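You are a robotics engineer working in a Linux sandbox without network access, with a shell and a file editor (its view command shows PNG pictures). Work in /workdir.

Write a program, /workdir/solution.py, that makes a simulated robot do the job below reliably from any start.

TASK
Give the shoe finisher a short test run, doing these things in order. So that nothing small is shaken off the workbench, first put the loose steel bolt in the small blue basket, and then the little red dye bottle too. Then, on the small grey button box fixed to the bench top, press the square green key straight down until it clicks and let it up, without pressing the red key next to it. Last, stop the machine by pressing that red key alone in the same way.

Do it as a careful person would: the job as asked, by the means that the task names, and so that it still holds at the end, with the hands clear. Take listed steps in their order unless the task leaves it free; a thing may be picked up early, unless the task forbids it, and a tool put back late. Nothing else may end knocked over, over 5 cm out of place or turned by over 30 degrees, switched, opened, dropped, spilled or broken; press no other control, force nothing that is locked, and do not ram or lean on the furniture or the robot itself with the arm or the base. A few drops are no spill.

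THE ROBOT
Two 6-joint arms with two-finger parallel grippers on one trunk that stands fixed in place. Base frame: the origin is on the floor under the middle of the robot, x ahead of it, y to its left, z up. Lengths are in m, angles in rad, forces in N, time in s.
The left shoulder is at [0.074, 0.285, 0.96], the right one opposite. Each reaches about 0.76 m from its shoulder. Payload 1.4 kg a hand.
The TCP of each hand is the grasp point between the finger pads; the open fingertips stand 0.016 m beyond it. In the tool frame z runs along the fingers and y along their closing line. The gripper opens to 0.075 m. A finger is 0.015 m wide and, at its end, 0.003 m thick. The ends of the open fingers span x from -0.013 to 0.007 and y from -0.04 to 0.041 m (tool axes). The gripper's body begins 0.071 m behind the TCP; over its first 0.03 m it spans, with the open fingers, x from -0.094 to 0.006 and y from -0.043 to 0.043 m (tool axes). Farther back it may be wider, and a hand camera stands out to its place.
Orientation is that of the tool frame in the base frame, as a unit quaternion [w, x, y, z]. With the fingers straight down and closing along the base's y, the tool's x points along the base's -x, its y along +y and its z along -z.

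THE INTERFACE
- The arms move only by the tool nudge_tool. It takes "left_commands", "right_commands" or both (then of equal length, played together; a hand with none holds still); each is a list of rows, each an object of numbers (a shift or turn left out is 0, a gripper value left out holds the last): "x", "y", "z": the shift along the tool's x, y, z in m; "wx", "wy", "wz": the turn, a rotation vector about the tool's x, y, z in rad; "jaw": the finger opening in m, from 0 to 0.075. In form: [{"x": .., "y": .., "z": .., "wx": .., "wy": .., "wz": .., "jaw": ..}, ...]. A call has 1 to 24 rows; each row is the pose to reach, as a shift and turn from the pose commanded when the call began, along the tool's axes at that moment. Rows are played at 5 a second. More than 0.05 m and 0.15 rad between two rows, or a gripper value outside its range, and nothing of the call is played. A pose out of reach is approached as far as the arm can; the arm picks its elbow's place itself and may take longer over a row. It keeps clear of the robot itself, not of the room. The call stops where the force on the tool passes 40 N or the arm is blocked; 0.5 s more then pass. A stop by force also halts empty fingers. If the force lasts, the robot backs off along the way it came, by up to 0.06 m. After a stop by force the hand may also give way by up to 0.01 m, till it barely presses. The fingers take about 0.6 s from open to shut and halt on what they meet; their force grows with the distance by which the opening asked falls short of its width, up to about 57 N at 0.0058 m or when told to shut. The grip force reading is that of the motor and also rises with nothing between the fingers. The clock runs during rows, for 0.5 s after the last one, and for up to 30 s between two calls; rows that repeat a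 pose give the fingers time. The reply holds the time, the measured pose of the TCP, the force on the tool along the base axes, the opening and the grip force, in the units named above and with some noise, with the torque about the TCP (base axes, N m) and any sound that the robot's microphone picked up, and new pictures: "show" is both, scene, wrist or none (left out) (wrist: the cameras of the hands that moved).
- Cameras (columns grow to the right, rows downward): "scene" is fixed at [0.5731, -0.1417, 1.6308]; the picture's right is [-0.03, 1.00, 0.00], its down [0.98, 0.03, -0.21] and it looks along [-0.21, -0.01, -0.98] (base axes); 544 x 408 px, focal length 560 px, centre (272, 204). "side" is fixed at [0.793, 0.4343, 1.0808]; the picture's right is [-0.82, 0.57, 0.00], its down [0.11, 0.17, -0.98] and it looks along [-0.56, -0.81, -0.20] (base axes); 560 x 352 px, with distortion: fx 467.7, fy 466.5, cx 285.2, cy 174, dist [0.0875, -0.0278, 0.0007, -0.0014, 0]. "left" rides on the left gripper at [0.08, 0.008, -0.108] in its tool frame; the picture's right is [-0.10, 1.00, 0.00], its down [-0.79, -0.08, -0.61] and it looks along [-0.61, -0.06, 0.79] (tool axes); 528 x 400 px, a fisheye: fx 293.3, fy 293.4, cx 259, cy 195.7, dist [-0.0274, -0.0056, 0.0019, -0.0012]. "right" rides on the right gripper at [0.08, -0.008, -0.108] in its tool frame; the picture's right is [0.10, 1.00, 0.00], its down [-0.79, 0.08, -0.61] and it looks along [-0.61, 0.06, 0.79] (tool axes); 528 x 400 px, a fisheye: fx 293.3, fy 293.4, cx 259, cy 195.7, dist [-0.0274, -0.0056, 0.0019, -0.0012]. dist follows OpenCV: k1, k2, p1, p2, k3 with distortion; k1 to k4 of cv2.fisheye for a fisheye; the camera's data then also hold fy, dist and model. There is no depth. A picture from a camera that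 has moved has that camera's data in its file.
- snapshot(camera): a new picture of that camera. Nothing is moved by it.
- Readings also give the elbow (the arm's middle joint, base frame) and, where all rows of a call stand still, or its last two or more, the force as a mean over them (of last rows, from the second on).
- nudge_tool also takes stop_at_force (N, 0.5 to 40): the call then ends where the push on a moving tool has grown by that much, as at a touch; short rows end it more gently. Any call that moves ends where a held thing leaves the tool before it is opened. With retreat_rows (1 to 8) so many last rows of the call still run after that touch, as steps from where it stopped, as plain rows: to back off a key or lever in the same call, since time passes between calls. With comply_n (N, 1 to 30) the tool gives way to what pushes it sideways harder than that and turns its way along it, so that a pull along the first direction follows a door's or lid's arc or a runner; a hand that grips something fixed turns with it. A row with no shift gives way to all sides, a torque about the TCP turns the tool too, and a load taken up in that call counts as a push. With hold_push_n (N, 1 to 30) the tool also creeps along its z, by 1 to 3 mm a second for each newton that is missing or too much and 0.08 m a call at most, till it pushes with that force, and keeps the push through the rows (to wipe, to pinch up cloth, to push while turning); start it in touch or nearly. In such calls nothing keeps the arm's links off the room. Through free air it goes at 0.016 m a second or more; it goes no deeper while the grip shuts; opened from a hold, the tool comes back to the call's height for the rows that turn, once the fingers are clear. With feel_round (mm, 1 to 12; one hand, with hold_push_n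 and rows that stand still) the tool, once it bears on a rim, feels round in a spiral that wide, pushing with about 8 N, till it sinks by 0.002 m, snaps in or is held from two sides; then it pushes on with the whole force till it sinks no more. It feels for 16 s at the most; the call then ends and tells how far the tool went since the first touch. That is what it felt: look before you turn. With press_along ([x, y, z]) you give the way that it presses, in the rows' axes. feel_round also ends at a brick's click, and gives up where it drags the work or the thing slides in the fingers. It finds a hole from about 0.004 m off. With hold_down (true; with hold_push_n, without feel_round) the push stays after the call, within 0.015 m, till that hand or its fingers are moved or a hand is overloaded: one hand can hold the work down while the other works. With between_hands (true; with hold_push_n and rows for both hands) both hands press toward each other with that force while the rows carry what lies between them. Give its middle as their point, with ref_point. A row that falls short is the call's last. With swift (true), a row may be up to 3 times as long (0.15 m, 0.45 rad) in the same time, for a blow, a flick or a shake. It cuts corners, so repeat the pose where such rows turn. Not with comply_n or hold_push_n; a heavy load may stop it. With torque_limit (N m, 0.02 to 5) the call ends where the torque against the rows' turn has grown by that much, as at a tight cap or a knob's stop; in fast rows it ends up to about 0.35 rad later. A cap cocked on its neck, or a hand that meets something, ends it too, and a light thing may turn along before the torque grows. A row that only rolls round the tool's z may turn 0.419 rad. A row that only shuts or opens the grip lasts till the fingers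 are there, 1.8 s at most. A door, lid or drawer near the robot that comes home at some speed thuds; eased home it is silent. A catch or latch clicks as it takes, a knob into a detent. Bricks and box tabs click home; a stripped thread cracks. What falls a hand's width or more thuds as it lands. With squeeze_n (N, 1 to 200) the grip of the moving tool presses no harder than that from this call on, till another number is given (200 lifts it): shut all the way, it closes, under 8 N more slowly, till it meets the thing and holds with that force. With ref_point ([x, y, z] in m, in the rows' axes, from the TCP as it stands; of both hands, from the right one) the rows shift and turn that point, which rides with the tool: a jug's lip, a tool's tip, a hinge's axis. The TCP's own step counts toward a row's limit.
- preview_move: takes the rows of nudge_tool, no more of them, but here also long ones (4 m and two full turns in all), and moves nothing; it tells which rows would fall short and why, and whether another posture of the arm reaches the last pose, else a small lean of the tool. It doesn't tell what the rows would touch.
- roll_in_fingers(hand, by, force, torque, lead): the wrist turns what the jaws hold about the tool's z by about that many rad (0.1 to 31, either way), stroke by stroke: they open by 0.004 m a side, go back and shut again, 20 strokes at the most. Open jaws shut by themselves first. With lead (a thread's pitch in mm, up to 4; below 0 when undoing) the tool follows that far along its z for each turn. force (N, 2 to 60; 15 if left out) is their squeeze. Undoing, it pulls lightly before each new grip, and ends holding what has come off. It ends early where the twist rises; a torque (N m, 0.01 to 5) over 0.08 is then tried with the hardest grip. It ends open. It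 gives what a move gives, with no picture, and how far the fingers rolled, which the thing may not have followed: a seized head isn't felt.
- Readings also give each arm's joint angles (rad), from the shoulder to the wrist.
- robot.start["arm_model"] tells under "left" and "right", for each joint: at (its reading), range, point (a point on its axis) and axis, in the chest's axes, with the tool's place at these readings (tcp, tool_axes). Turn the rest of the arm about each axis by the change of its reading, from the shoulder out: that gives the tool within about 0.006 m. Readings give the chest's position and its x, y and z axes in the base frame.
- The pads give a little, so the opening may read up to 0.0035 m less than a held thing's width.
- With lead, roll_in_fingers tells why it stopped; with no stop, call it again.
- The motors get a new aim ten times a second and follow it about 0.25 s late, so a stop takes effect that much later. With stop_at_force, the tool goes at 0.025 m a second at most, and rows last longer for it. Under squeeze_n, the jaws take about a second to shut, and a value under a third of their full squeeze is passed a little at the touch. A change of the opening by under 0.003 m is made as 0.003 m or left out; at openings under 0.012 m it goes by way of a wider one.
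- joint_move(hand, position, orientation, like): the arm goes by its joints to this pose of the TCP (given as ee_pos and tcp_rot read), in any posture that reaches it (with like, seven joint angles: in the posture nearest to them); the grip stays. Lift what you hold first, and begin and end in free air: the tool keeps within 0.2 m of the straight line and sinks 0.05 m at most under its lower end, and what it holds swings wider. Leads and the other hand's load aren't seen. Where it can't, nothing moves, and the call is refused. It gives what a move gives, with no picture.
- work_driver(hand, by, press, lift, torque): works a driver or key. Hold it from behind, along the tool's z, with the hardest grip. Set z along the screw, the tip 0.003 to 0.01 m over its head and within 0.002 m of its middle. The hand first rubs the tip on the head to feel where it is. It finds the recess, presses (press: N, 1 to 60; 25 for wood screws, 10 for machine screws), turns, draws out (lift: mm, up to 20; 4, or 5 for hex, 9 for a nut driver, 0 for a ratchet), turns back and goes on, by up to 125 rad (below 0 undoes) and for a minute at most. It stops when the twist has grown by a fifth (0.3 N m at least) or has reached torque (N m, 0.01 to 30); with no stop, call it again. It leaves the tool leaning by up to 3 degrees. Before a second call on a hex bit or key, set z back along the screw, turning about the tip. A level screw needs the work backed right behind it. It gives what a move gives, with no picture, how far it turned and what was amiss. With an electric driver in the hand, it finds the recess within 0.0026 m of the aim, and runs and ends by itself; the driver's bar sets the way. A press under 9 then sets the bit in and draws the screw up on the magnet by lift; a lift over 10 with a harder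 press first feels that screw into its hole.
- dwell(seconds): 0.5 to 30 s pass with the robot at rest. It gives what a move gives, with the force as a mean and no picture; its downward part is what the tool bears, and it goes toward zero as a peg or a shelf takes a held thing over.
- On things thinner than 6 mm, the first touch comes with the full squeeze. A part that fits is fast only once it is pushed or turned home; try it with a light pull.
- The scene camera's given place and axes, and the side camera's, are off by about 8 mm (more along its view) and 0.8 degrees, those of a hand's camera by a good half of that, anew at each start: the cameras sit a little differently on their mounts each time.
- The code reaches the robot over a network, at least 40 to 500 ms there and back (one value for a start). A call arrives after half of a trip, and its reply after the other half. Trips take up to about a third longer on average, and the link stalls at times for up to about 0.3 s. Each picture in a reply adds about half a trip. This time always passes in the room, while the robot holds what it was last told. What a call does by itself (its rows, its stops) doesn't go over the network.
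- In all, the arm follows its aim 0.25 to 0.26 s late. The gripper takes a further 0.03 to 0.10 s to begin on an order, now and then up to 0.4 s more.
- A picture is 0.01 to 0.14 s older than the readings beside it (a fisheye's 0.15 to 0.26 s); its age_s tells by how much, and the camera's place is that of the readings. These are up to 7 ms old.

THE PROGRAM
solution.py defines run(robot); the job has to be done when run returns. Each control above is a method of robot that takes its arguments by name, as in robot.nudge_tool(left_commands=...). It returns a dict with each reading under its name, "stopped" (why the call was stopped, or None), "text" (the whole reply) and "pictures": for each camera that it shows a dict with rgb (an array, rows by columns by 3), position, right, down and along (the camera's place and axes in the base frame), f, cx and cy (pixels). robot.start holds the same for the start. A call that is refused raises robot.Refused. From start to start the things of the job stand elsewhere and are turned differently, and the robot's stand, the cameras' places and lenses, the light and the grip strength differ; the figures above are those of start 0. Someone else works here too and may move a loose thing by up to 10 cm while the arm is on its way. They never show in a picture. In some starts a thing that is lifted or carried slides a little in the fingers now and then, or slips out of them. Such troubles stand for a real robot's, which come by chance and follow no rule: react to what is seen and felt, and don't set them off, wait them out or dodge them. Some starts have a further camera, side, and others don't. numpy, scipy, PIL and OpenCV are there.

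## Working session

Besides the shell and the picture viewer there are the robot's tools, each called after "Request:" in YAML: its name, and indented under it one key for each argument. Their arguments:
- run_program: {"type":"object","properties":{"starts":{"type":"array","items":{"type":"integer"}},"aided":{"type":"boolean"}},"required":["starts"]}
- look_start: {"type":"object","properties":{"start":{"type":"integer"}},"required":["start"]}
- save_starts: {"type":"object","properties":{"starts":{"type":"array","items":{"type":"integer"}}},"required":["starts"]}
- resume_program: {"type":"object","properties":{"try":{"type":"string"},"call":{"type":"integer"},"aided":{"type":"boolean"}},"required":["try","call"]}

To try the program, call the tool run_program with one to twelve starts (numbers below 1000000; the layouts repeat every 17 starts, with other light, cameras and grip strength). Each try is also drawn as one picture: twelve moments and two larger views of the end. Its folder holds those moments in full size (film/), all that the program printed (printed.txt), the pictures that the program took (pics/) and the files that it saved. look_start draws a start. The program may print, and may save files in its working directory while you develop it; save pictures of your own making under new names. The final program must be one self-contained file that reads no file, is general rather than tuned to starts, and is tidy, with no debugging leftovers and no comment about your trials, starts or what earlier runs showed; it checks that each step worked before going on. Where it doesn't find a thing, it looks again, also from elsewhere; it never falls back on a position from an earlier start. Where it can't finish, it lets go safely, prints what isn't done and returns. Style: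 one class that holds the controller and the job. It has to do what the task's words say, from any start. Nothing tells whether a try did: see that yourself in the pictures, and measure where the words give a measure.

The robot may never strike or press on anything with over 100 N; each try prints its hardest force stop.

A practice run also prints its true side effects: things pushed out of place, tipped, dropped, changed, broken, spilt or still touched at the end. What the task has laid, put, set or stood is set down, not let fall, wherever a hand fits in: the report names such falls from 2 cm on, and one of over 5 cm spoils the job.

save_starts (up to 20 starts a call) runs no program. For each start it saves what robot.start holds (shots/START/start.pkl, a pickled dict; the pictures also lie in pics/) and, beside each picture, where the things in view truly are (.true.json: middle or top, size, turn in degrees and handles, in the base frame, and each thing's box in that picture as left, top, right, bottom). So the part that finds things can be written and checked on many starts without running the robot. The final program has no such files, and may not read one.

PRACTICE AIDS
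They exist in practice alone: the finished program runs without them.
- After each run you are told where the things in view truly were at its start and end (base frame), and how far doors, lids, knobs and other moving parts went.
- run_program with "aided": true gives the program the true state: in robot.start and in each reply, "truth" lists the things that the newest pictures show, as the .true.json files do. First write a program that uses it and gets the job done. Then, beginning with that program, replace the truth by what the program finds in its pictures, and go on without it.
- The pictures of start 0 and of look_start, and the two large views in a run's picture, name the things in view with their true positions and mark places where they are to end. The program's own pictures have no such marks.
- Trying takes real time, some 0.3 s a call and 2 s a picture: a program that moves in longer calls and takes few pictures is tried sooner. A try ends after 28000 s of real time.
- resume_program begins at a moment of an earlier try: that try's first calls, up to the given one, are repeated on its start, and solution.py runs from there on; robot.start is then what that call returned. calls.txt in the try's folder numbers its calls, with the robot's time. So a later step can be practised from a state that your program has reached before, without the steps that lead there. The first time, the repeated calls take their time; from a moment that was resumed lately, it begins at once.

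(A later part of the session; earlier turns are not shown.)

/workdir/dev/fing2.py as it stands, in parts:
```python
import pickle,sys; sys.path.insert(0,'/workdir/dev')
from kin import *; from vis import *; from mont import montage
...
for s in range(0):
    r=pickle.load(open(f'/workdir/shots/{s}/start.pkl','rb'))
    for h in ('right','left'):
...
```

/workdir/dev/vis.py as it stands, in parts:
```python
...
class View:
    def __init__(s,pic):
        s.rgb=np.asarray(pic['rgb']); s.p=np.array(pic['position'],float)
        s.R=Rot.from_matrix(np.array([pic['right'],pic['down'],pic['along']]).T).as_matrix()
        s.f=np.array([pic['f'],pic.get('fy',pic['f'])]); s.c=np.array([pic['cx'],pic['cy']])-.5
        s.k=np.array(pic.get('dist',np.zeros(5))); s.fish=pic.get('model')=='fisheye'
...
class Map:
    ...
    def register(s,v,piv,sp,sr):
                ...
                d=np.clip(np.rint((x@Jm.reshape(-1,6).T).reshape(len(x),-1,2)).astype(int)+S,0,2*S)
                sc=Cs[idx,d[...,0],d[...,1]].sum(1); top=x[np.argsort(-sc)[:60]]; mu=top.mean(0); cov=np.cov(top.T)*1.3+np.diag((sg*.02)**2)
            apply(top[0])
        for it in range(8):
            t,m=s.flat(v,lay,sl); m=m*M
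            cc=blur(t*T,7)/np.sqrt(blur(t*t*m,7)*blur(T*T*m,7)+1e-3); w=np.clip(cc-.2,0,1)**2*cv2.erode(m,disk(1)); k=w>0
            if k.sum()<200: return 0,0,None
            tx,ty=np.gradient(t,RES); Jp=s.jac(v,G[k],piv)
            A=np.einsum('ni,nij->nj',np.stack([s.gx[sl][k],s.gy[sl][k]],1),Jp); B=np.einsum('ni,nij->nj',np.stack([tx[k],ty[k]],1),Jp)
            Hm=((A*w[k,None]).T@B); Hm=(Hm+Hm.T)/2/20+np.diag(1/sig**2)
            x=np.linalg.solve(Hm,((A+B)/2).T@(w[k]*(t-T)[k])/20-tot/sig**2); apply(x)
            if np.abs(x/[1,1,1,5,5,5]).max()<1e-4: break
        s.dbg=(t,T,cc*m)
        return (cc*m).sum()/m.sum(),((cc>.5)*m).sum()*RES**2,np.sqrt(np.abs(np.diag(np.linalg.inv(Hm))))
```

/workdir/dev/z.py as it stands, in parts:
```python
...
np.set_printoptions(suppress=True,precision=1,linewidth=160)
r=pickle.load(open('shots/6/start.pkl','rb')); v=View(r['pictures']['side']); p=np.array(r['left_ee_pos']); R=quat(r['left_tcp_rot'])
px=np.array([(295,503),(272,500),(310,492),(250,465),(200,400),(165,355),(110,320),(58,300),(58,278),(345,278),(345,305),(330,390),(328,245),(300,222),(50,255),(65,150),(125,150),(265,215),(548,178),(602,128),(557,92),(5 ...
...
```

View /workdir/view/m.png

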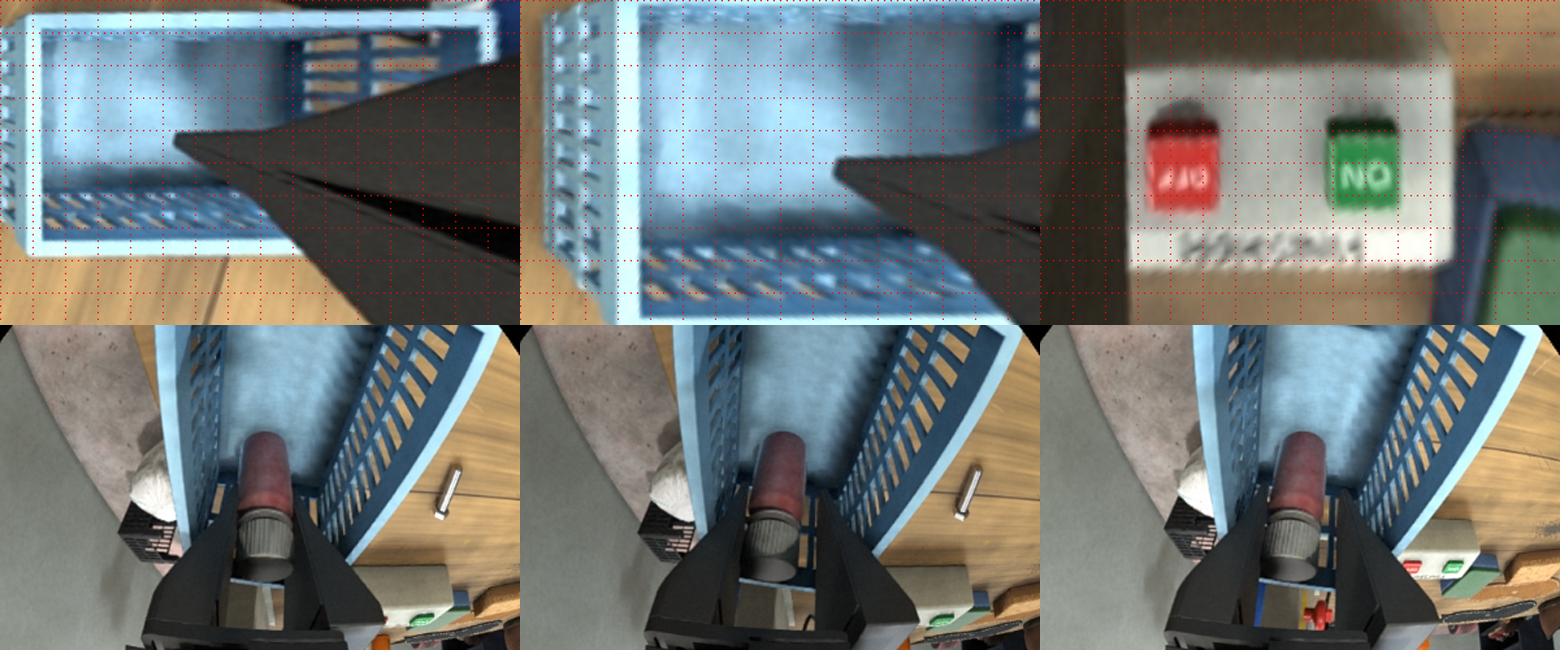

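```bash
cd /workdir; mkdir -p src
cat > src/a_head.py <<'E'
"""Test run of the shoe finisher.

The bolt and then the dye bottle are set down in the basket; then the green key and the
red key are pressed until each clicks.

The arms' readings are some millimetres and degrees off, so the job is steered by sight.
The scene camera's picture of the bench top serves as a map.  Each picture of a hand camera
is matched to the map's wood grain, which tells where that hand truly is.  Things are found
by fitting the outline of their known shape to the pictures.  All places are in the map's
frame unless they are called readings; lengths are in m and angles in rad.
"""
from itertools import product
from types import SimpleNamespace as Record

import cv2
import numpy as np
from scipy.spatial.transform import Rotation

HANDS = ("left", "right")
UP = np.array([0.0, 0.0, 1.0])

# The things.  Round ones are lists of (distance from the head or foot, radius).
PROFILES = {
    "bolt": np.array([(0.0, 0.007), (0.003, 0.007), (0.011, 0.004), (0.018, 0.004),
                      (0.025, 0.004), (0.032, 0.004), (0.039, 0.004), (0.046, 0.004)]),
    "bottle": np.array([(0.0, 0.013), (0.012, 0.013), (0.024, 0.013), (0.036, 0.013),
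                        (0.047, 0.013), (0.062, 0.012), (0.069, 0.012), (0.076, 0.012)]),
}
BOTTLE_BODY = np.array([(d, 0.013) for d in np.linspace(0.0, 0.052, 7)])
BASKET_HALF = np.array([0.070, 0.036])
BASKET_HEIGHT, BASKET_WALL, BASKET_FLOOR = 0.075, 0.0045, 0.004
KEY_SPACING, KEY_SIDE, KEY_TOP = 0.054, 0.022, 0.057

# The hand.  The outline is (x, thickness, z) of a finger as its camera sees it.
TIP = 0.016
FINGER_OUTLINE = np.array([(7.5, 20.4, -46.8), (7.5, 6.3, -12.6), (7.5, 3.1, 7.2),
                           (6.9, 3.2, 9.2), (9.7, 0.0, 9.2), (-10.1, 0.0, 8.2),
                           (-34.7, 0.0, -28.8)]) / 1000
JAW_WIDE = 0.075
JOINT_PLAY = np.array([0.0025, 0.012, 0.0065, 0.0035, 0.0025, 0.003])

MAP_STEP, MAP_CORNER, MAP_CELLS = 0.0015, np.array([0.05, -0.8]), (620, 1070)


def unit(v):
    return v / (np.linalg.norm(v, axis=-1, keepdims=True) + 1e-12)


def dot(a, b):
    return np.sum(a * b, axis=-1)


def wrap(angle):
    return (angle + np.pi) % (2 * np.pi) - np.pi


def heading(yaw):
    """The level unit vector of a compass angle."""
    return np.stack([np.cos(yaw), np.sin(yaw), np.zeros_like(yaw)], axis=-1)


def turn(vector):
    return Rotation.from_rotvec(vector).as_matrix()


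def turn_vector(matrix):
    return Rotation.from_matrix(matrix).as_rotvec()


def attitude(yaw, pitch=0.0, roll=0.0):
    """Tool axes with the fingers down, pitched toward the yaw and rolled about it."""
    angles = np.stack(np.broadcast_arrays(yaw, roll, np.pi - pitch), axis=-1)
    return Rotation.from_euler("ZXY", angles).as_matrix()


def blur(image, sigma):
    return cv2.GaussianBlur(image, (0, 0), sigma)


def masked_blur(image, mask, sigma):
    return blur(image * mask, sigma) / (blur(mask, sigma) + 1e-5)


def disk(radius):
    return cv2.getStructuringElement(cv2.MORPH_ELLIPSE, (2 * radius + 1,) * 2)


def ramp(x, low, high):
    return np.clip((x - low) / (high - low), 0.0, 1.0)


E
cat > src/c_see.py <<'E'
    # ------------------------------------------------------------------ cameras

    @staticmethod
    def make_view(picture):
        """A picture with its camera and, for each pixel, how well it fits some colours."""
        rgb = np.asarray(picture["rgb"], np.float32)
        r, g, b = np.moveaxis(np.log(blur(rgb, 0.8) + 4), -1, 0)
        warm, yellow = r - g, g - b
        wood = ((warm + yellow > 0.25) & (yellow > np.maximum(0.16, 0.6 * warm))
                & (warm > -0.02) & (warm < 0.55) & (r > np.log(25))).astype(np.uint8)
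        wood = cv2.morphologyEx(wood, cv2.MORPH_OPEN, disk(1))
        weight = wood.astype(np.float32)
        usual = np.median(yellow[wood > 0]) if wood.any() else 0.5
        local = (blur(yellow * weight, 12) + 0.05 * usual) / (blur(weight, 12) + 0.05)
        blue = ramp(b - r, 0.10, 0.28) * ramp(g, np.log(25), np.log(45))
        wood = cv2.erode(cv2.morphologyEx(wood, cv2.MORPH_CLOSE, disk(3)), disk(2))
        axes = np.transpose([picture[k] for k in ("right", "down", "along")])
        return Record(
            p=np.array(picture["position"], float), R=Rotation.from_matrix(axes).as_matrix(),
            f=np.array([picture["f"], picture.get("fy", picture["f"])]),
            centre=np.array([picture["cx"], picture["cy"]]) - 0.5,
            dist=np.array(picture.get("dist", np.zeros(5))),
            fisheye=picture.get("model") == "fisheye",
            light=np.log(rgb @ np.float32([0.4, 0.45, 0.15]) + 8),
            wood=wood.astype(np.float32), blue=blue,
            thing=ramp(yellow / local, 0.9, 0.3).astype(np.float32) * (1 - blue),
            red=ramp(warm - np.maximum(yellow, 0.0), 0.12, 0.40),
            key_red=ramp(warm - np.maximum(yellow, 0.0), 0.2, 0.5),
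            key_green=ramp(np.minimum(-warm, 3 * yellow), 0.15, 0.45))

    @staticmethod
    def bend(view, x):
        """The lens's distortion factor at an angle (fisheye) or a tangent (other lenses)."""
        k = view.dist[:4] if view.fisheye else view.dist[:2]
        return 1 + x * x * np.polyval(k[::-1], x * x)

    def project(self, view, points):
        q = ((points - view.p) @ view.R).astype(np.float32)
        off = np.hypot(q[..., 0], q[..., 1]) + 1e-9
        angle = np.minimum(np.arctan2(off, q[..., 2]), 1.3)
        x = angle if view.fisheye else np.tan(angle)
        scale = x * self.bend(view, np.minimum(x, 1.3)) / off
        return q[..., :2] * scale[..., None] * view.f + view.centre

    def ray(self, view, pixel):
        m = (np.asarray(pixel, float) - view.centre) / view.f
        x = off = np.linalg.norm(m) + 1e-9
        for _ in range(8):
            x = off / self.bend(view, x)
        angle = x if view.fisheye else np.arctan(x)
        return view.R @ np.append(m * np.sin(angle) / off, np.cos(angle))

    def at_height(self, view, pixel, z):
        ray = self.ray(view, pixel)
        return view.p + ray * (z - view.p[2]) / ray[2]

    @staticmethod
    def pick_pixels(image, pixels):
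        """Values at a table of pixels; NaN outside the picture."""
        pixels = pixels.astype(np.float32)
        return np.concatenate([
            cv2.remap(image, pixels[i:i + 30000], None, cv2.INTER_LINEAR, borderValue=np.nan)
            for i in range(0, len(pixels), 30000)])

    def sample(self, view, image, points):
        return self.pick_pixels(image, self.project(view, points))

    def climb(self, score, seed, spread, widths, count=250):
        """Maximise score(trials, width) around a seed, from coarse widths to fine ones."""
        mean, floor = np.array(seed, float), np.diag(np.square(spread))
        cover = floor
        for width in widths:
            trials = self.random.multivariate_normal(mean, cover, count)
            trials[0] = mean
            best = trials[np.argsort(-score(trials, width))[:max(15, count // 50)]]
            mean, cover = best.mean(axis=0), 1.5 * np.cov(best.T) + 1e-3 * floor
        return mean

    # ------------------------------------------------------------------ the map

    @staticmethod
    def grain(light, wood):
        """The fine pattern of the wood with even contrast, and where it is seen."""
        mask = (wood > 0.98).astype(np.float32)
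        light = np.nan_to_num(light)
        fine = masked_blur(light, mask, 0.9) - masked_blur(light, mask, 3.5)
        return mask * fine / np.sqrt(masked_blur(fine * fine, mask, 7) + 0.004 ** 2), mask

    def make_map(self, view):
        cells = np.moveaxis(np.indices(MAP_CELLS), 0, -1) * MAP_STEP + MAP_CORNER
        points = np.dstack([cells, np.full(MAP_CELLS, self.bench)])
        grain, mask = self.grain(self.sample(view, view.light, points),
                                 self.sample(view, view.wood, points))
        self.map = Record(points=points, grain=grain, mask=mask,
                          slope=np.dstack(np.gradient(grain, MAP_STEP)))

    def flatten(self, view, points):
        """The grain that a view shows at these points of the bench top."""
        pixels = self.project(view, points)
        distance = np.linalg.norm(points - view.p, axis=-1)
        near = ramp(view.f[0] * MAP_STEP / distance, 1.3, 3.0).astype(np.float32)
        light = ((1 - near) * self.pick_pixels(view.light, pixels)
                 + near * self.pick_pixels(blur(view.light, 1.2), pixels))
        steep = view.p[2] - self.bench > 0.42 * distance
        return self.grain(light, self.pick_pixels(view.wood, pixels) * steep)

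    @staticmethod
    def flow(view, points, pivot):
        """How flattened points move when the camera is shifted and turned about the pivot."""
        rays = points - view.p
        motion = np.zeros((len(points), 3, 6))
        motion[..., :3] = np.eye(3)
        motion[..., 3:] = np.moveaxis(np.cross(np.eye(3)[:, None], points - pivot), 0, -1)
        return motion[:, :2] - (rays[:, :2] / rays[:, 2:])[..., None] * motion[:, 2:]

    def match_patches(self, view, window, pivot, doubt, reach):
        """The camera motion on which most patches of grain agree, or None."""
        points, half = self.map.points[window], 12
        grain, mask = self.flatten(view, points)
        padded = np.pad(self.map.grain[window], reach)
        fits, places = [], []
        for i, j in product(*(range(0, n - 2 * half, 16) for n in mask.shape)):
            patch = np.s_[i:i + 2 * half, j:j + 2 * half]
            if mask[patch].mean() > 0.7:
                around = padded[i:i + 2 * (half + reach), j:j + 2 * (half + reach)]
                fits.append(np.maximum(cv2.matchTemplate(around, grain[patch], cv2.TM_CCORR), 0))
                places.append(points[i + half, j + half])
        if len(fits) < 6:
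            return None
        flow = self.flow(view, np.array(places), pivot).reshape(-1, 6) / MAP_STEP

        def agreement(motions, width):
            smooth = np.array([blur(fit * fit, width) for fit in fits])
            cells = np.rint(motions @ flow.T).astype(int).reshape(len(motions), -1, 2)
            cells = np.clip(cells + reach, 0, 2 * reach)
            return smooth[np.arange(len(fits)), cells[..., 0], cells[..., 1]].sum(axis=1)

        widths = np.geomspace(reach / 10, 0.5, 4 + reach // 8)
        return self.climb(agreement, np.zeros(6), doubt, widths, count=3000)

    def register(self, view, pivot, doubt):
        """Move a view's camera till its wood grain lies on the map's; tell if it then does."""
        ahead = self.ray(view, view.centre)
        height = view.p[2] - self.bench
        middle = (view.p[:2] + 0.5 * height * ahead[:2] - MAP_CORNER) / MAP_STEP
        half = int(min(0.3, 1.8 * height) / MAP_STEP)
        window = tuple(slice(max(int(m) - half, 0), max(int(m) + half, 0)) for m in middle)
        points, known = self.map.points[window], self.map.grain[window]
        if min(known.shape) < 40:
            return False
        pivot, total = np.array(pivot), np.zeros(6)

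        def displace(motion):
            rotation = turn(motion[3:])
            view.p, view.R = pivot + motion[:3] + rotation @ (view.p - pivot), rotation @ view.R
            pivot[:] += motion[:3]
            total[:] += motion

        close = np.minimum(doubt, np.repeat([0.005, 0.02], 3))
        for spread, reach in ([(doubt, 40)] if doubt[0] > 0.008 else []) + [(close, 12)]:
            motion = self.match_patches(view, window, pivot, spread, reach)
            if motion is not None:
                displace(motion)
        for _ in range(8):
            grain, mask = self.flatten(view, points)
            mask *= self.map.mask[window]
            likeness = mask * blur(grain * known, 7) / np.sqrt(
                blur(grain * grain * mask, 7) * blur(known * known * mask, 7) + 1e-3)
            weight = ramp(likeness, 0.2, 1.2) ** 2 * cv2.erode(mask, disk(1)) / 20
            used = weight > 0
            if used.sum() < 1500:
                return False
            flow = self.flow(view, points[used], pivot)
            a, b = (np.einsum("ni,nij->nj", slope[used], flow) for slope in
                    (self.map.slope[window], np.dstack(np.gradient(grain, MAP_STEP))))
            normal = (a.T * weight[used]) @ b
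            motion = np.linalg.solve((normal + normal.T) / 2 + np.diag(doubt ** -2.0),
                                     (a + b).T @ (weight * (grain - known))[used] / 2
                                     - total / doubt ** 2)
            displace(motion)
            if np.abs(motion / np.repeat([1, 5], 3)).max() < 1e-4:
                break
        view.likeness = likeness.sum() / mask.sum()
        return view.likeness > 0.45 and np.abs(total / doubt).max() < 5

    def fit_mount(self, views):
        """How far a hand camera sits from its given place, by the open fingers' outline.

        The views' cameras are given in the tool's frame."""
        outline = np.concatenate([
            np.linspace(a, b, 2 * n + 1)[1::2] for a, b, n in
            zip(FINGER_OUTLINE, FINGER_OUTLINE[1:], (14, 8, 1, 2, 3, 14))])
        tangents = np.repeat(unit(np.diff(FINGER_OUTLINE, axis=0)), (14, 8, 1, 2, 3, 14), axis=0)
        outline[:, 1] += JAW_WIDE / 2
        points = np.vstack([outline, outline * [1, -1, 1]])
        tangents = np.vstack([tangents, tangents * [-1, 1, -1]])

        def sharpness(offsets, width):
            total = 0.0
            for view in views:
                shifted = points - offsets[:, None]
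                pixels = self.project(view, shifted)
                along = unit(self.project(view, shifted + 0.001 * tangents) - pixels)
                out = width * along[..., ::-1] * [-1, 1]
                light = blur(view.light, 0.6 * width)
                step = self.pick_pixels(light, pixels + out) - self.pick_pixels(light, pixels - out)
                total = total + np.tanh(np.nan_to_num(step)).mean(axis=1)
            return total

        grid = np.array(list(product(*(np.arange(-n, n + 1, 2) for n in (16, 12, 22))))) / 1000
        seed = grid[np.argmax(sharpness(grid, 3.0))]
        return self.climb(sharpness, seed, [0.002] * 3, (2.5, 2, 1.5, 1.2, 1, 1, 1, 1))

    # ------------------------------------------------------------------ finding things

    @staticmethod
    def rod_outline(eye, middle, axis, profile, length, grow):
        """Points on the outline of round things seen from the eye, grown by a margin."""
        side = unit(np.cross(axis, middle - eye) + 1e-9)[:, None]
        axis, middle = axis[:, None], middle[:, None]
        away = np.cross(side, axis)
        along, radius = profile[:, :1] - length / 2, profile[:, 1:] + grow
        parts = [middle + along[1:-1] * axis + s * radius[1:-1] * side for s in (-1, 1)]
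        arc = np.radians([[25], [57], [90], [123], [155]])
        for end, outward in ((0, -1), (-1, 1)):
            centre = middle + (along[end] + outward * grow) * axis
            facing = np.sign(outward * dot(eye - centre, axis))[..., None]
            parts.append(centre + radius[end] * (np.cos(arc) * side + facing * np.sin(arc) * away))
        return np.concatenate(parts, axis=1)

    def contrast(self, view, image, inside, outside):
        step = self.sample(view, image, inside) - self.sample(view, image, outside)
        return np.nan_to_num(step).mean(axis=1)

    def rod_fit(self, view, name, middle, axis, width):
        """How well a bolt or bottle in these poses fits the view, from 0 to about 1."""
        profile = PROFILES[name]
        length = profile[-1, 0]

        def part(image, shape):
            inner = min(width, shape[-1, 1] - 0.001)
            return self.contrast(view, image, *(
                self.rod_outline(view.p, middle, axis, shape, length, g) for g in (-inner, width)))

        fit = part(view.thing, profile)
        return fit if name == "bolt" else 0.55 * fit + 0.45 * part(view.red, BOTTLE_BODY)

    def rod_pose(self, name, upright, trials):
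        """Middles and axes of a bolt or bottle that rests at trials of (x, y, yaw)."""
        profile = PROFILES[name]
        height = profile[-1, 0] / 2 if upright else profile[[0, -1], 1].mean()
        middle = np.column_stack([trials[:, :2], np.full(len(trials), self.bench + height)])
        if self.things.get("basket"):
            middle[:, 2] += BASKET_FLOOR * (self.basket_distance(middle) < 0)
        slope = (profile[-1, 1] - profile[0, 1]) / profile[-1, 0]
        axis = np.tile(UP, (len(trials), 1)) if upright else unit(heading(trials[:, 2]) + slope * UP)
        return middle, axis

    def basket_fit(self, view, trials, width):
        """How well the basket at trials of (x, y, yaw) fits the blue in the view."""
        middle = np.column_stack([trials[:, :2], np.full(len(trials), self.bench)])
        inside, outside = [], []
        for side in range(4):
            normal = heading(trials[:, 2] + side * np.pi / 2)
            along = np.cross(UP, normal)
            depth, half = BASKET_HALF[side % 2], BASKET_HALF[1 - side % 2]
            wall = middle + depth * normal
            facing = dot(view.p - wall, normal)[:, None] > 0
            edge = wall + np.where(facing, 0.0, BASKET_HEIGHT) * UP
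            out = unit(np.cross(along, edge - view.p))
            out *= np.sign(dot(out, edge - middle - BASKET_HEIGHT / 2 * UP))[:, None]
            steps = np.linspace(-0.92, 0.92, int(half * 150))[:, None] * half
            line = edge[:, None] + steps * along[:, None]
            inside.append(line - width * out[:, None])
            outside.append(line + width * out[:, None])
        return self.contrast(view, view.blue, np.hstack(inside), np.hstack(outside))

    def find(self, name, views, around=None, radius=1.0):
        """The best fit of a loose thing near a place; its score tells how good that is."""
        found = [self.find_as(name, upright, views, around, radius)
                 for upright in ((True, False) if name == "bottle" else (False,))]
        return max(found, key=lambda thing: thing.score)

    def find_as(self, name, upright, views, around, radius):
        step, yaws, widths = {"bolt": (0.003, 24, (3, 2.5, 2, 2, 2, 2)),
                              "bottle": (0.005, 1 if upright else 20, (5, 4, 3, 2.5, 2, 2)),
                              "basket": (0.009, 18, (8, 6, 4, 3, 2.5, 2, 2))}[name]
        widths = np.array(widths) / 1000

        def fits(trials, width):
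            if name == "basket":
                return np.array([self.basket_fit(view, trials, width) for view in views])
            pose = self.rod_pose(name, upright, trials)
            return np.array([self.rod_fit(view, name, *pose, width) for view in views])

        def score(trials, width):
            return fits(trials, width).sum(axis=0)

        cells = self.likely_cells(name, upright, views, step)
        if around is not None:
            cells = cells[np.linalg.norm(cells - around[:2], axis=1) < radius]
        best = Record(name=name, score=0.0)
        if not len(cells):
            return best
        angles = np.arange(yaws) * (np.pi if name == "basket" else 2 * np.pi) / yaws
        trials = np.column_stack([np.repeat(cells, yaws, axis=0), np.tile(angles, len(cells))])
        rough = np.concatenate([score(trials[i:i + 4000], widths[0])
                                for i in range(0, len(trials), 4000)])
        top = 0.0
        for _ in range(4):
            seed = trials[np.argmax(rough)]
            rough[(np.linalg.norm(trials[:, :2] - seed[:2], axis=1) < 0.02)
                  & (np.cos(trials[:, 2] - seed[2]) > 0.5)] = -1
            trial = self.climb(score, seed, (step, step, 0.12), widths)[None]
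            each = fits(trial, widths[-1])
            if each.sum() > top:
                top = each.sum()
                best = Record(name=name, score=each.max(), upright=upright, yaw=trial[0, 2],
                              p=np.append(trial[0, :2], self.bench))
                if name != "basket":
                    (best.p,), (best.axis,) = self.rod_pose(name, upright, trial)
        return best

    def likely_cells(self, name, upright, views, step):
        """Places of the work area where some view shows the thing's colour."""
        cells = np.moveaxis(np.mgrid[0.15:0.78:step, -0.65:0.65:step], 0, -1)
        height = {"bolt": 0.005, "bottle": 0.038 if upright else 0.013, "basket": 0.04}[name]
        points = np.dstack([cells, np.full(cells.shape[:2], self.bench + height)])
        likely = np.zeros(cells.shape[:2], bool)
        for view in views:
            image = view.blue if name == "basket" else view.thing
            shown = np.nan_to_num(self.sample(view, image, points))
            if name == "basket":
                seen = blur(shown, 0.015 / step) > 0.3
            else:
                size = PROFILES[name][-1, 1] / step
                near = blur(shown, 0.6 * size)
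                seen = (near > 0.4) & (near - blur(shown, 3 * size) > 0.12)
                if name == "bottle":
                    seen |= blur(np.nan_to_num(self.sample(view, view.red, points)), 1.0) > 0.4
            steep = view.p[2] - points[..., 2] > 0.3 * np.linalg.norm(points - view.p, axis=-1)
            likely |= seen & steep
        return cells[likely]

    def basket_distance(self, points):
        """Level distance from the basket's outer wall; below zero within it."""
        basket = self.things["basket"]
        return self.box_distance(points, basket.p, basket.yaw, BASKET_HALF)

    @staticmethod
    def box_distance(points, middle, yaw, half):
        axes = heading(yaw + np.array([0, np.pi / 2]))
        beyond = np.abs((points - middle) @ axes.T) - half
        return np.linalg.norm(np.maximum(beyond, 0), axis=-1) + np.minimum(beyond.max(axis=-1), 0)

    def key_pixels(self, view):
        """The pixels of the green and the red key: two like, solid patches side by side."""
        patches = []
        for image in (view.key_green, view.key_red):
            solid = cv2.morphologyEx((image > 0.5).astype(np.uint8), cv2.MORPH_OPEN, disk(1))
            outlines = cv2.findContours(cv2.morphologyEx(solid, cv2.MORPH_CLOSE, disk(2)),
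                                        cv2.RETR_EXTERNAL, cv2.CHAIN_APPROX_NONE)[0]
            moments = [cv2.moments(cv2.convexHull(outline)) for outline in outlines]
            patches.append([(np.array([m["m10"], m["m01"]]) / m["m00"], np.sqrt(m["m00"]) + 1)
                            for m in moments if m["m00"] > 30])
        best, least = None, 0.5
        for (green, green_size), (red, red_size) in product(*patches):
            between = self.pick_pixels(view.thing, np.linspace(green, red, 9)[None, 3:6]).mean()
            spacing = 2 * np.linalg.norm(green - red) / (green_size + red_size)
            misfit = (abs(np.log(green_size / red_size)) + 0.5 * (1 - between)
                      + abs(np.log(spacing * KEY_SIDE / KEY_SPACING + 1e-9)))
            if misfit < least:
                best, least = (green, red), misfit
        return best

E
cat > src/b_init.py <<'E'
class FinisherTestRun:
    """The controller of the two arms and their cameras, and the job itself."""

    def __init__(self, robot):
        self.robot = robot
        self.random = np.random.default_rng(0)
        self.things = {}

E
cat > dev/build.py <<'E'
import glob,sys
src=''.join(open(f).read() for f in sorted(glob.glob('/workdir/src/*.py')))
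open('/workdir/dev/core.py','w').write(src)
if len(sys.argv)>1:
    if sys.argv[1]!='final': src+='\n\n'+open('/workdir/dev/tail_log.py').read()+(open(sys.argv[1]).read() if sys.argv[1]!='dev' else '')
    open('/workdir/solution.py','w').write(src)
E
cat > dev/tsee.py <<'E'
import pickle,sys,time,json,glob; sys.path.insert(0,'/workdir/dev')
from core import *
np.set_printoptions(linewidth=200,suppress=True,precision=0)
def truth(s):
    return {t['name']:t for f in glob.glob(f'/workdir/shots/{s}/pics/*.true.json') for t in json.load(open(f))['things']}
NM={'bolt':'bolt','bottle':'small dye bottle','basket':'small basket'}
for s in map(int,sys.argv[1:]) if len(sys.argv)>1 else range(20):
    r=pickle.load(open(f'/workdir/shots/{s}/start.pkl','rb')); T=truth(s); J=FinisherTestRun.__new__(FinisherTestRun); J.things={}; J.random=np.random.default_rng(0); J.bench=.74
    v=J.make_view(r['pictures']['scene']); k=J.key_pixels(v); o=f'{s:2d} '; t0=time.time()
    g,rd=[J.at_height(v,u,.795) for u in k]; off=(g-T['green bench button']['centre'])[:2]
    o+=f'keys {1e3*off} bench {v.p[2]-(v.p[2]-.795)*.054/np.linalg.norm(g-rd)-.055:.3f}'
    for n in ('basket','bolt','bottle'):
        f=J.find(n,[v]); t=T[NM[n]]; o+=f' | {n} {f.score:.2f} {1e3*((f.p-t["centre"])[:2]-off)} '+(f'{np.degrees(wrap(2*(f.yaw-np.radians(t["yaw"]+90)))/2 if n=="basket" else wrap(f.yaw-np.radians(t["yaw"]+90))):.0f}' if n!='bottle' else str(f.upright))
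        if n!='basket':
            lc=J.likely_cells; J.likely_cells=lambda *a:(lambda c:c[np.linalg.norm(c-f.p[:2],axis=1)>.05])(lc(*a)); f2=J.find(n,[v]); del J.likely_cells; o+=f' (2nd {f2.score:.2f})'
    print(o,'%.1fs'%(time.time()-t0))
E
python3 dev/build.py; python3 dev/tsee.py
```

```text
 0 keys [-11. -16.] bench 0.748 | basket 0.84 [-2. -4.] 0 | bolt 0.80 [-4. -2.] -1 (2nd 0.61) | bottle 0.51 [-1.  1.] True (2nd 0.31) 1.9s
 1 keys [-5. -5.] bench 0.748 | basket 0.46 [-1. -3.] -1 | bolt 0.87 [-1.  0.] 1 (2nd 0.49) | bottle 0.39 [-0.  4.] True (2nd 0.39) 1.7s
 2 keys [20. 12.] bench 0.738 | basket 0.55 [-0.  0.] 1 | bolt 0.86 [-1.  1.] -1 (2nd 0.64) | bottle 0.41 [-0. -2.] True (2nd 0.37) 2.0s
 3 keys [-2.  8.] bench 0.742 | basket 0.60 [-1.  1.] -0 | bolt 0.87 [-3.  1.] -3 (2nd 0.48) | bottle 0.42 [2. 3.] True (2nd 0.31) 1.6s
 4 keys [-6. -2.] bench 0.744 | basket 0.94 [-1. -0.] -1 | bolt 0.74 [-0.  4.] -0 (2nd 0.48) | bottle 0.46 [1. 4.] True (2nd 0.34) 1.5s
 5 keys [10.  3.] bench 0.742 | basket 0.79 [-1. -1.] 0 | bolt 0.90 [ 1. -0.] 0 (2nd 0.51) | bottle 0.45 [ 146. -271.] False (2nd 0.42) 1.8s
 6 keys [-11.  -2.] bench 0.736 | basket 0.56 [ 1. -2.] 0 | bolt 0.70 [1. 1.] 2 (2nd 0.56) | bottle 0.37 [ 246. -294.] False (2nd 0.31) 2.2s
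 7 keys [1. 4.] bench 0.738 | basket 0.81 [2. 0.] -1 | bolt 0.77 [ 3. -0.] 2 (2nd 0.52) | bottle 0.38 [ 100. -294.] False (2nd 0.34) 2.5s
 8 keys [ 1. -4.] bench 0.722 | basket 0.78 [ 1. -2.] 1 | bolt 0.85 [ 3. -3.] -3 (2nd 0.55) | bottle 0.50 [ 2. -4.] True (2nd 0.33) 1.9s
 9 keys [-3. -5.] bench 0.720 | basket 0.43 [-0.  6.] -1 | bolt 0.91 [ 3. -3.] 0 (2nd 0.74) | bottle 0.49 [ 2. -4.] True (2nd 0.34) 1.9s
10 keys [ 3. -3.] bench 0.751 | basket 0.75 [ 2. -4.] 1 | bolt 0.78 [-0. -3.] 0 (2nd 0.49) | bottle 0.48 [ 1. -2.] True (2nd 0.33) 1.3s
11 keys [14.  5.] bench 0.744 | basket 0.53 [-2.  0.] 1 | bolt 0.62 [1. 4.] -1 (2nd 0.59) | bottle 0.43 [0. 3.] True (2nd 0.34) 1.7s
12 keys [-3. -0.] bench 0.733 | basket 0.44 [ 4. -2.] 1 | bolt 0.80 [ 4. -3.] 1 (2nd 0.60) | bottle 0.44 [ 2. -2.] True (2nd 0.41) 2.0s
13 keys [ 7. 16.] bench 0.753 | basket 0.89 [-0. -3.] -0 | bolt 0.72 [-3. -4.] -1 (2nd 0.59) | bottle 0.36 [276. -66.] False (2nd 0.34) 2.3s
14 keys [16. -2.] bench 0.753 | basket 0.45 [-2. -5.] 0 | bolt 0.83 [-1. -2.] 2 (2nd 0.61) | bottle 0.39 [-3.  2.] True (2nd 0.29) 1.7s
15 keys [-7. -9.] bench 0.751 | basket 0.46 [-3.  1.] -1 | bolt 0.90 [-1. -0.] 0 (2nd 0.67) | bottle 0.40 [ 172. -298.] False (2nd 0.35) 2.1s
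16 keys [15.  3.] bench 0.723 | basket 0.70 [1. 1.] -1 | bolt 0.73 [5. 1.] -2 (2nd 0.54) | bottle 0.38 [  47. -175.] True (2nd 0.36) 1.8s
17 keys [  4. -21.] bench 0.741 | basket 0.85 [ 2. -5.] 1 | bolt 0.81 [ 0. -4.] 0 (2nd 0.48) | bottle 0.47 [ 1. -2.] True (2nd 0.33) 1.2s
18 keys [6. 4.] bench 0.743 | basket 0.75 [-2. -3.] 0 | bolt 0.87 [-1. -0.] 1 (2nd 0.49) | bottle 0.50 [-2.  1.] True (2nd 0.32) 1.5s
19 keys [0. 7.] bench 0.740 | basket 0.52 [-1. -1.] 0 | bolt 0.80 [ 0. -0.] 0 (2nd 0.59) | bottle 0.39 [-0.  0.] True (2nd 0.30) 2.5s
```

```bash
cd /workdir && ls . src dev runs view && cat src/a_head.py src/b_init.py
```

```text
.:
dev
pics
runs
shots
solution.py
src
start0
view

dev:
build.py
core.py
fing.py
fing2.py
fr.py
kin.py
mont.py
sum.py
treg.py
treg2.py
tsee.py
vis.py
z.py

runs:
002_start0
003_start0
003_start5

src:
a_head.py
b_init.py
c_see.py

view:
left_0.png
left_1.png
m.png
right_0.png
right_1.png
scene_0.png
scene_1.png
side_0.png
side_1.png
z.png
"""Test run of the shoe finisher.

The bolt and then the dye bottle are set down in the basket; then the green key and the
red key are pressed until each clicks.

The arms' readings are some millimetres and degrees off, so the job is steered by sight.
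The scene camera's picture of the bench top serves as a map.  Each picture of a hand camera
is matched to the map's wood grain, which tells where that hand truly is.  Things are found
by fitting the outline of their known shape to the pictures.  All places are in the map's
frame unless they are called readings; lengths are in m and angles in rad.
"""
from itertools import product
from types import SimpleNamespace as Record

import cv2
import numpy as np
from scipy.spatial.transform import Rotation

HANDS = ("left", "right")
UP = np.array([0.0, 0.0, 1.0])

# The things.  Round ones are lists of (distance from the head or foot, radius).
PROFILES = {
    "bolt": np.array([(0.0, 0.007), (0.003, 0.007), (0.011, 0.004), (0.018, 0.004),
                      (0.025, 0.004), (0.032, 0.004), (0.039, 0.004), (0.046, 0.004)]),
    "bottle": np.array([(0.0, 0.013), (0.012, 0.013), (0.024, 0.013), (0.036, 0.013),
                        (0.047, 0.013), (0.062, 0.012), (0.069, 0.012), (0.076, 0.012)]),
}
BOTTLE_BODY = np.array([(d, 0.013) for d in np.linspace(0.0, 0.052, 7)])
BASKET_HALF = np.array([0.070, 0.036])
BASKET_HEIGHT, BASKET_WALL, BASKET_FLOOR = 0.075, 0.0045, 0.004
KEY_SPACING, KEY_SIDE, KEY_TOP = 0.054, 0.022, 0.057

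# The hand.  The outline is (x, thickness, z) of a finger as its camera sees it.
TIP = 0.016
FINGER_OUTLINE = np.array([(7.5, 20.4, -46.8), (7.5, 6.3, -12.6), (7.5, 3.1, 7.2),
                           (6.9, 3.2, 9.2), (9.7, 0.0, 9.2), (-10.1, 0.0, 8.2),
                           (-34.7, 0.0, -28.8)]) / 1000
JAW_WIDE = 0.075
JOINT_PLAY = np.array([0.0025, 0.012, 0.0065, 0.0035, 0.0025, 0.003])

MAP_STEP, MAP_CORNER, MAP_CELLS = 0.0015, np.array([0.05, -0.8]), (620, 1070)


def unit(v):
    return v / (np.linalg.norm(v, axis=-1, keepdims=True) + 1e-12)


def dot(a, b):
    return np.sum(a * b, axis=-1)


def wrap(angle):
    return (angle + np.pi) % (2 * np.pi) - np.pi


def heading(yaw):
    """The level unit vector of a compass angle."""
    return np.stack([np.cos(yaw), np.sin(yaw), np.zeros_like(yaw)], axis=-1)


def turn(vector):
    return Rotation.from_rotvec(vector).as_matrix()


def turn_vector(matrix):
    return Rotation.from_matrix(matrix).as_rotvec()


def attitude(yaw, pitch=0.0, roll=0.0):
    """Tool axes with the fingers down, pitched toward the yaw and rolled about it."""
    angles = np.stack(np.broadcast_arrays(yaw, roll, np.pi - pitch), axis=-1)
    return Rotation.from_euler("ZXY", angles).as_matrix()


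def blur(image, sigma):
    return cv2.GaussianBlur(image, (0, 0), sigma)


def masked_blur(image, mask, sigma):
    return blur(image * mask, sigma) / (blur(mask, sigma) + 1e-5)


def disk(radius):
    return cv2.getStructuringElement(cv2.MORPH_ELLIPSE, (2 * radius + 1,) * 2)


def ramp(x, low, high):
    return np.clip((x - low) / (high - low), 0.0, 1.0)


class FinisherTestRun:
    """The controller of the two arms and their cameras, and the job itself."""

    def __init__(self, robot):
        self.robot = robot
        self.random = np.random.default_rng(0)
        self.things = {}
```

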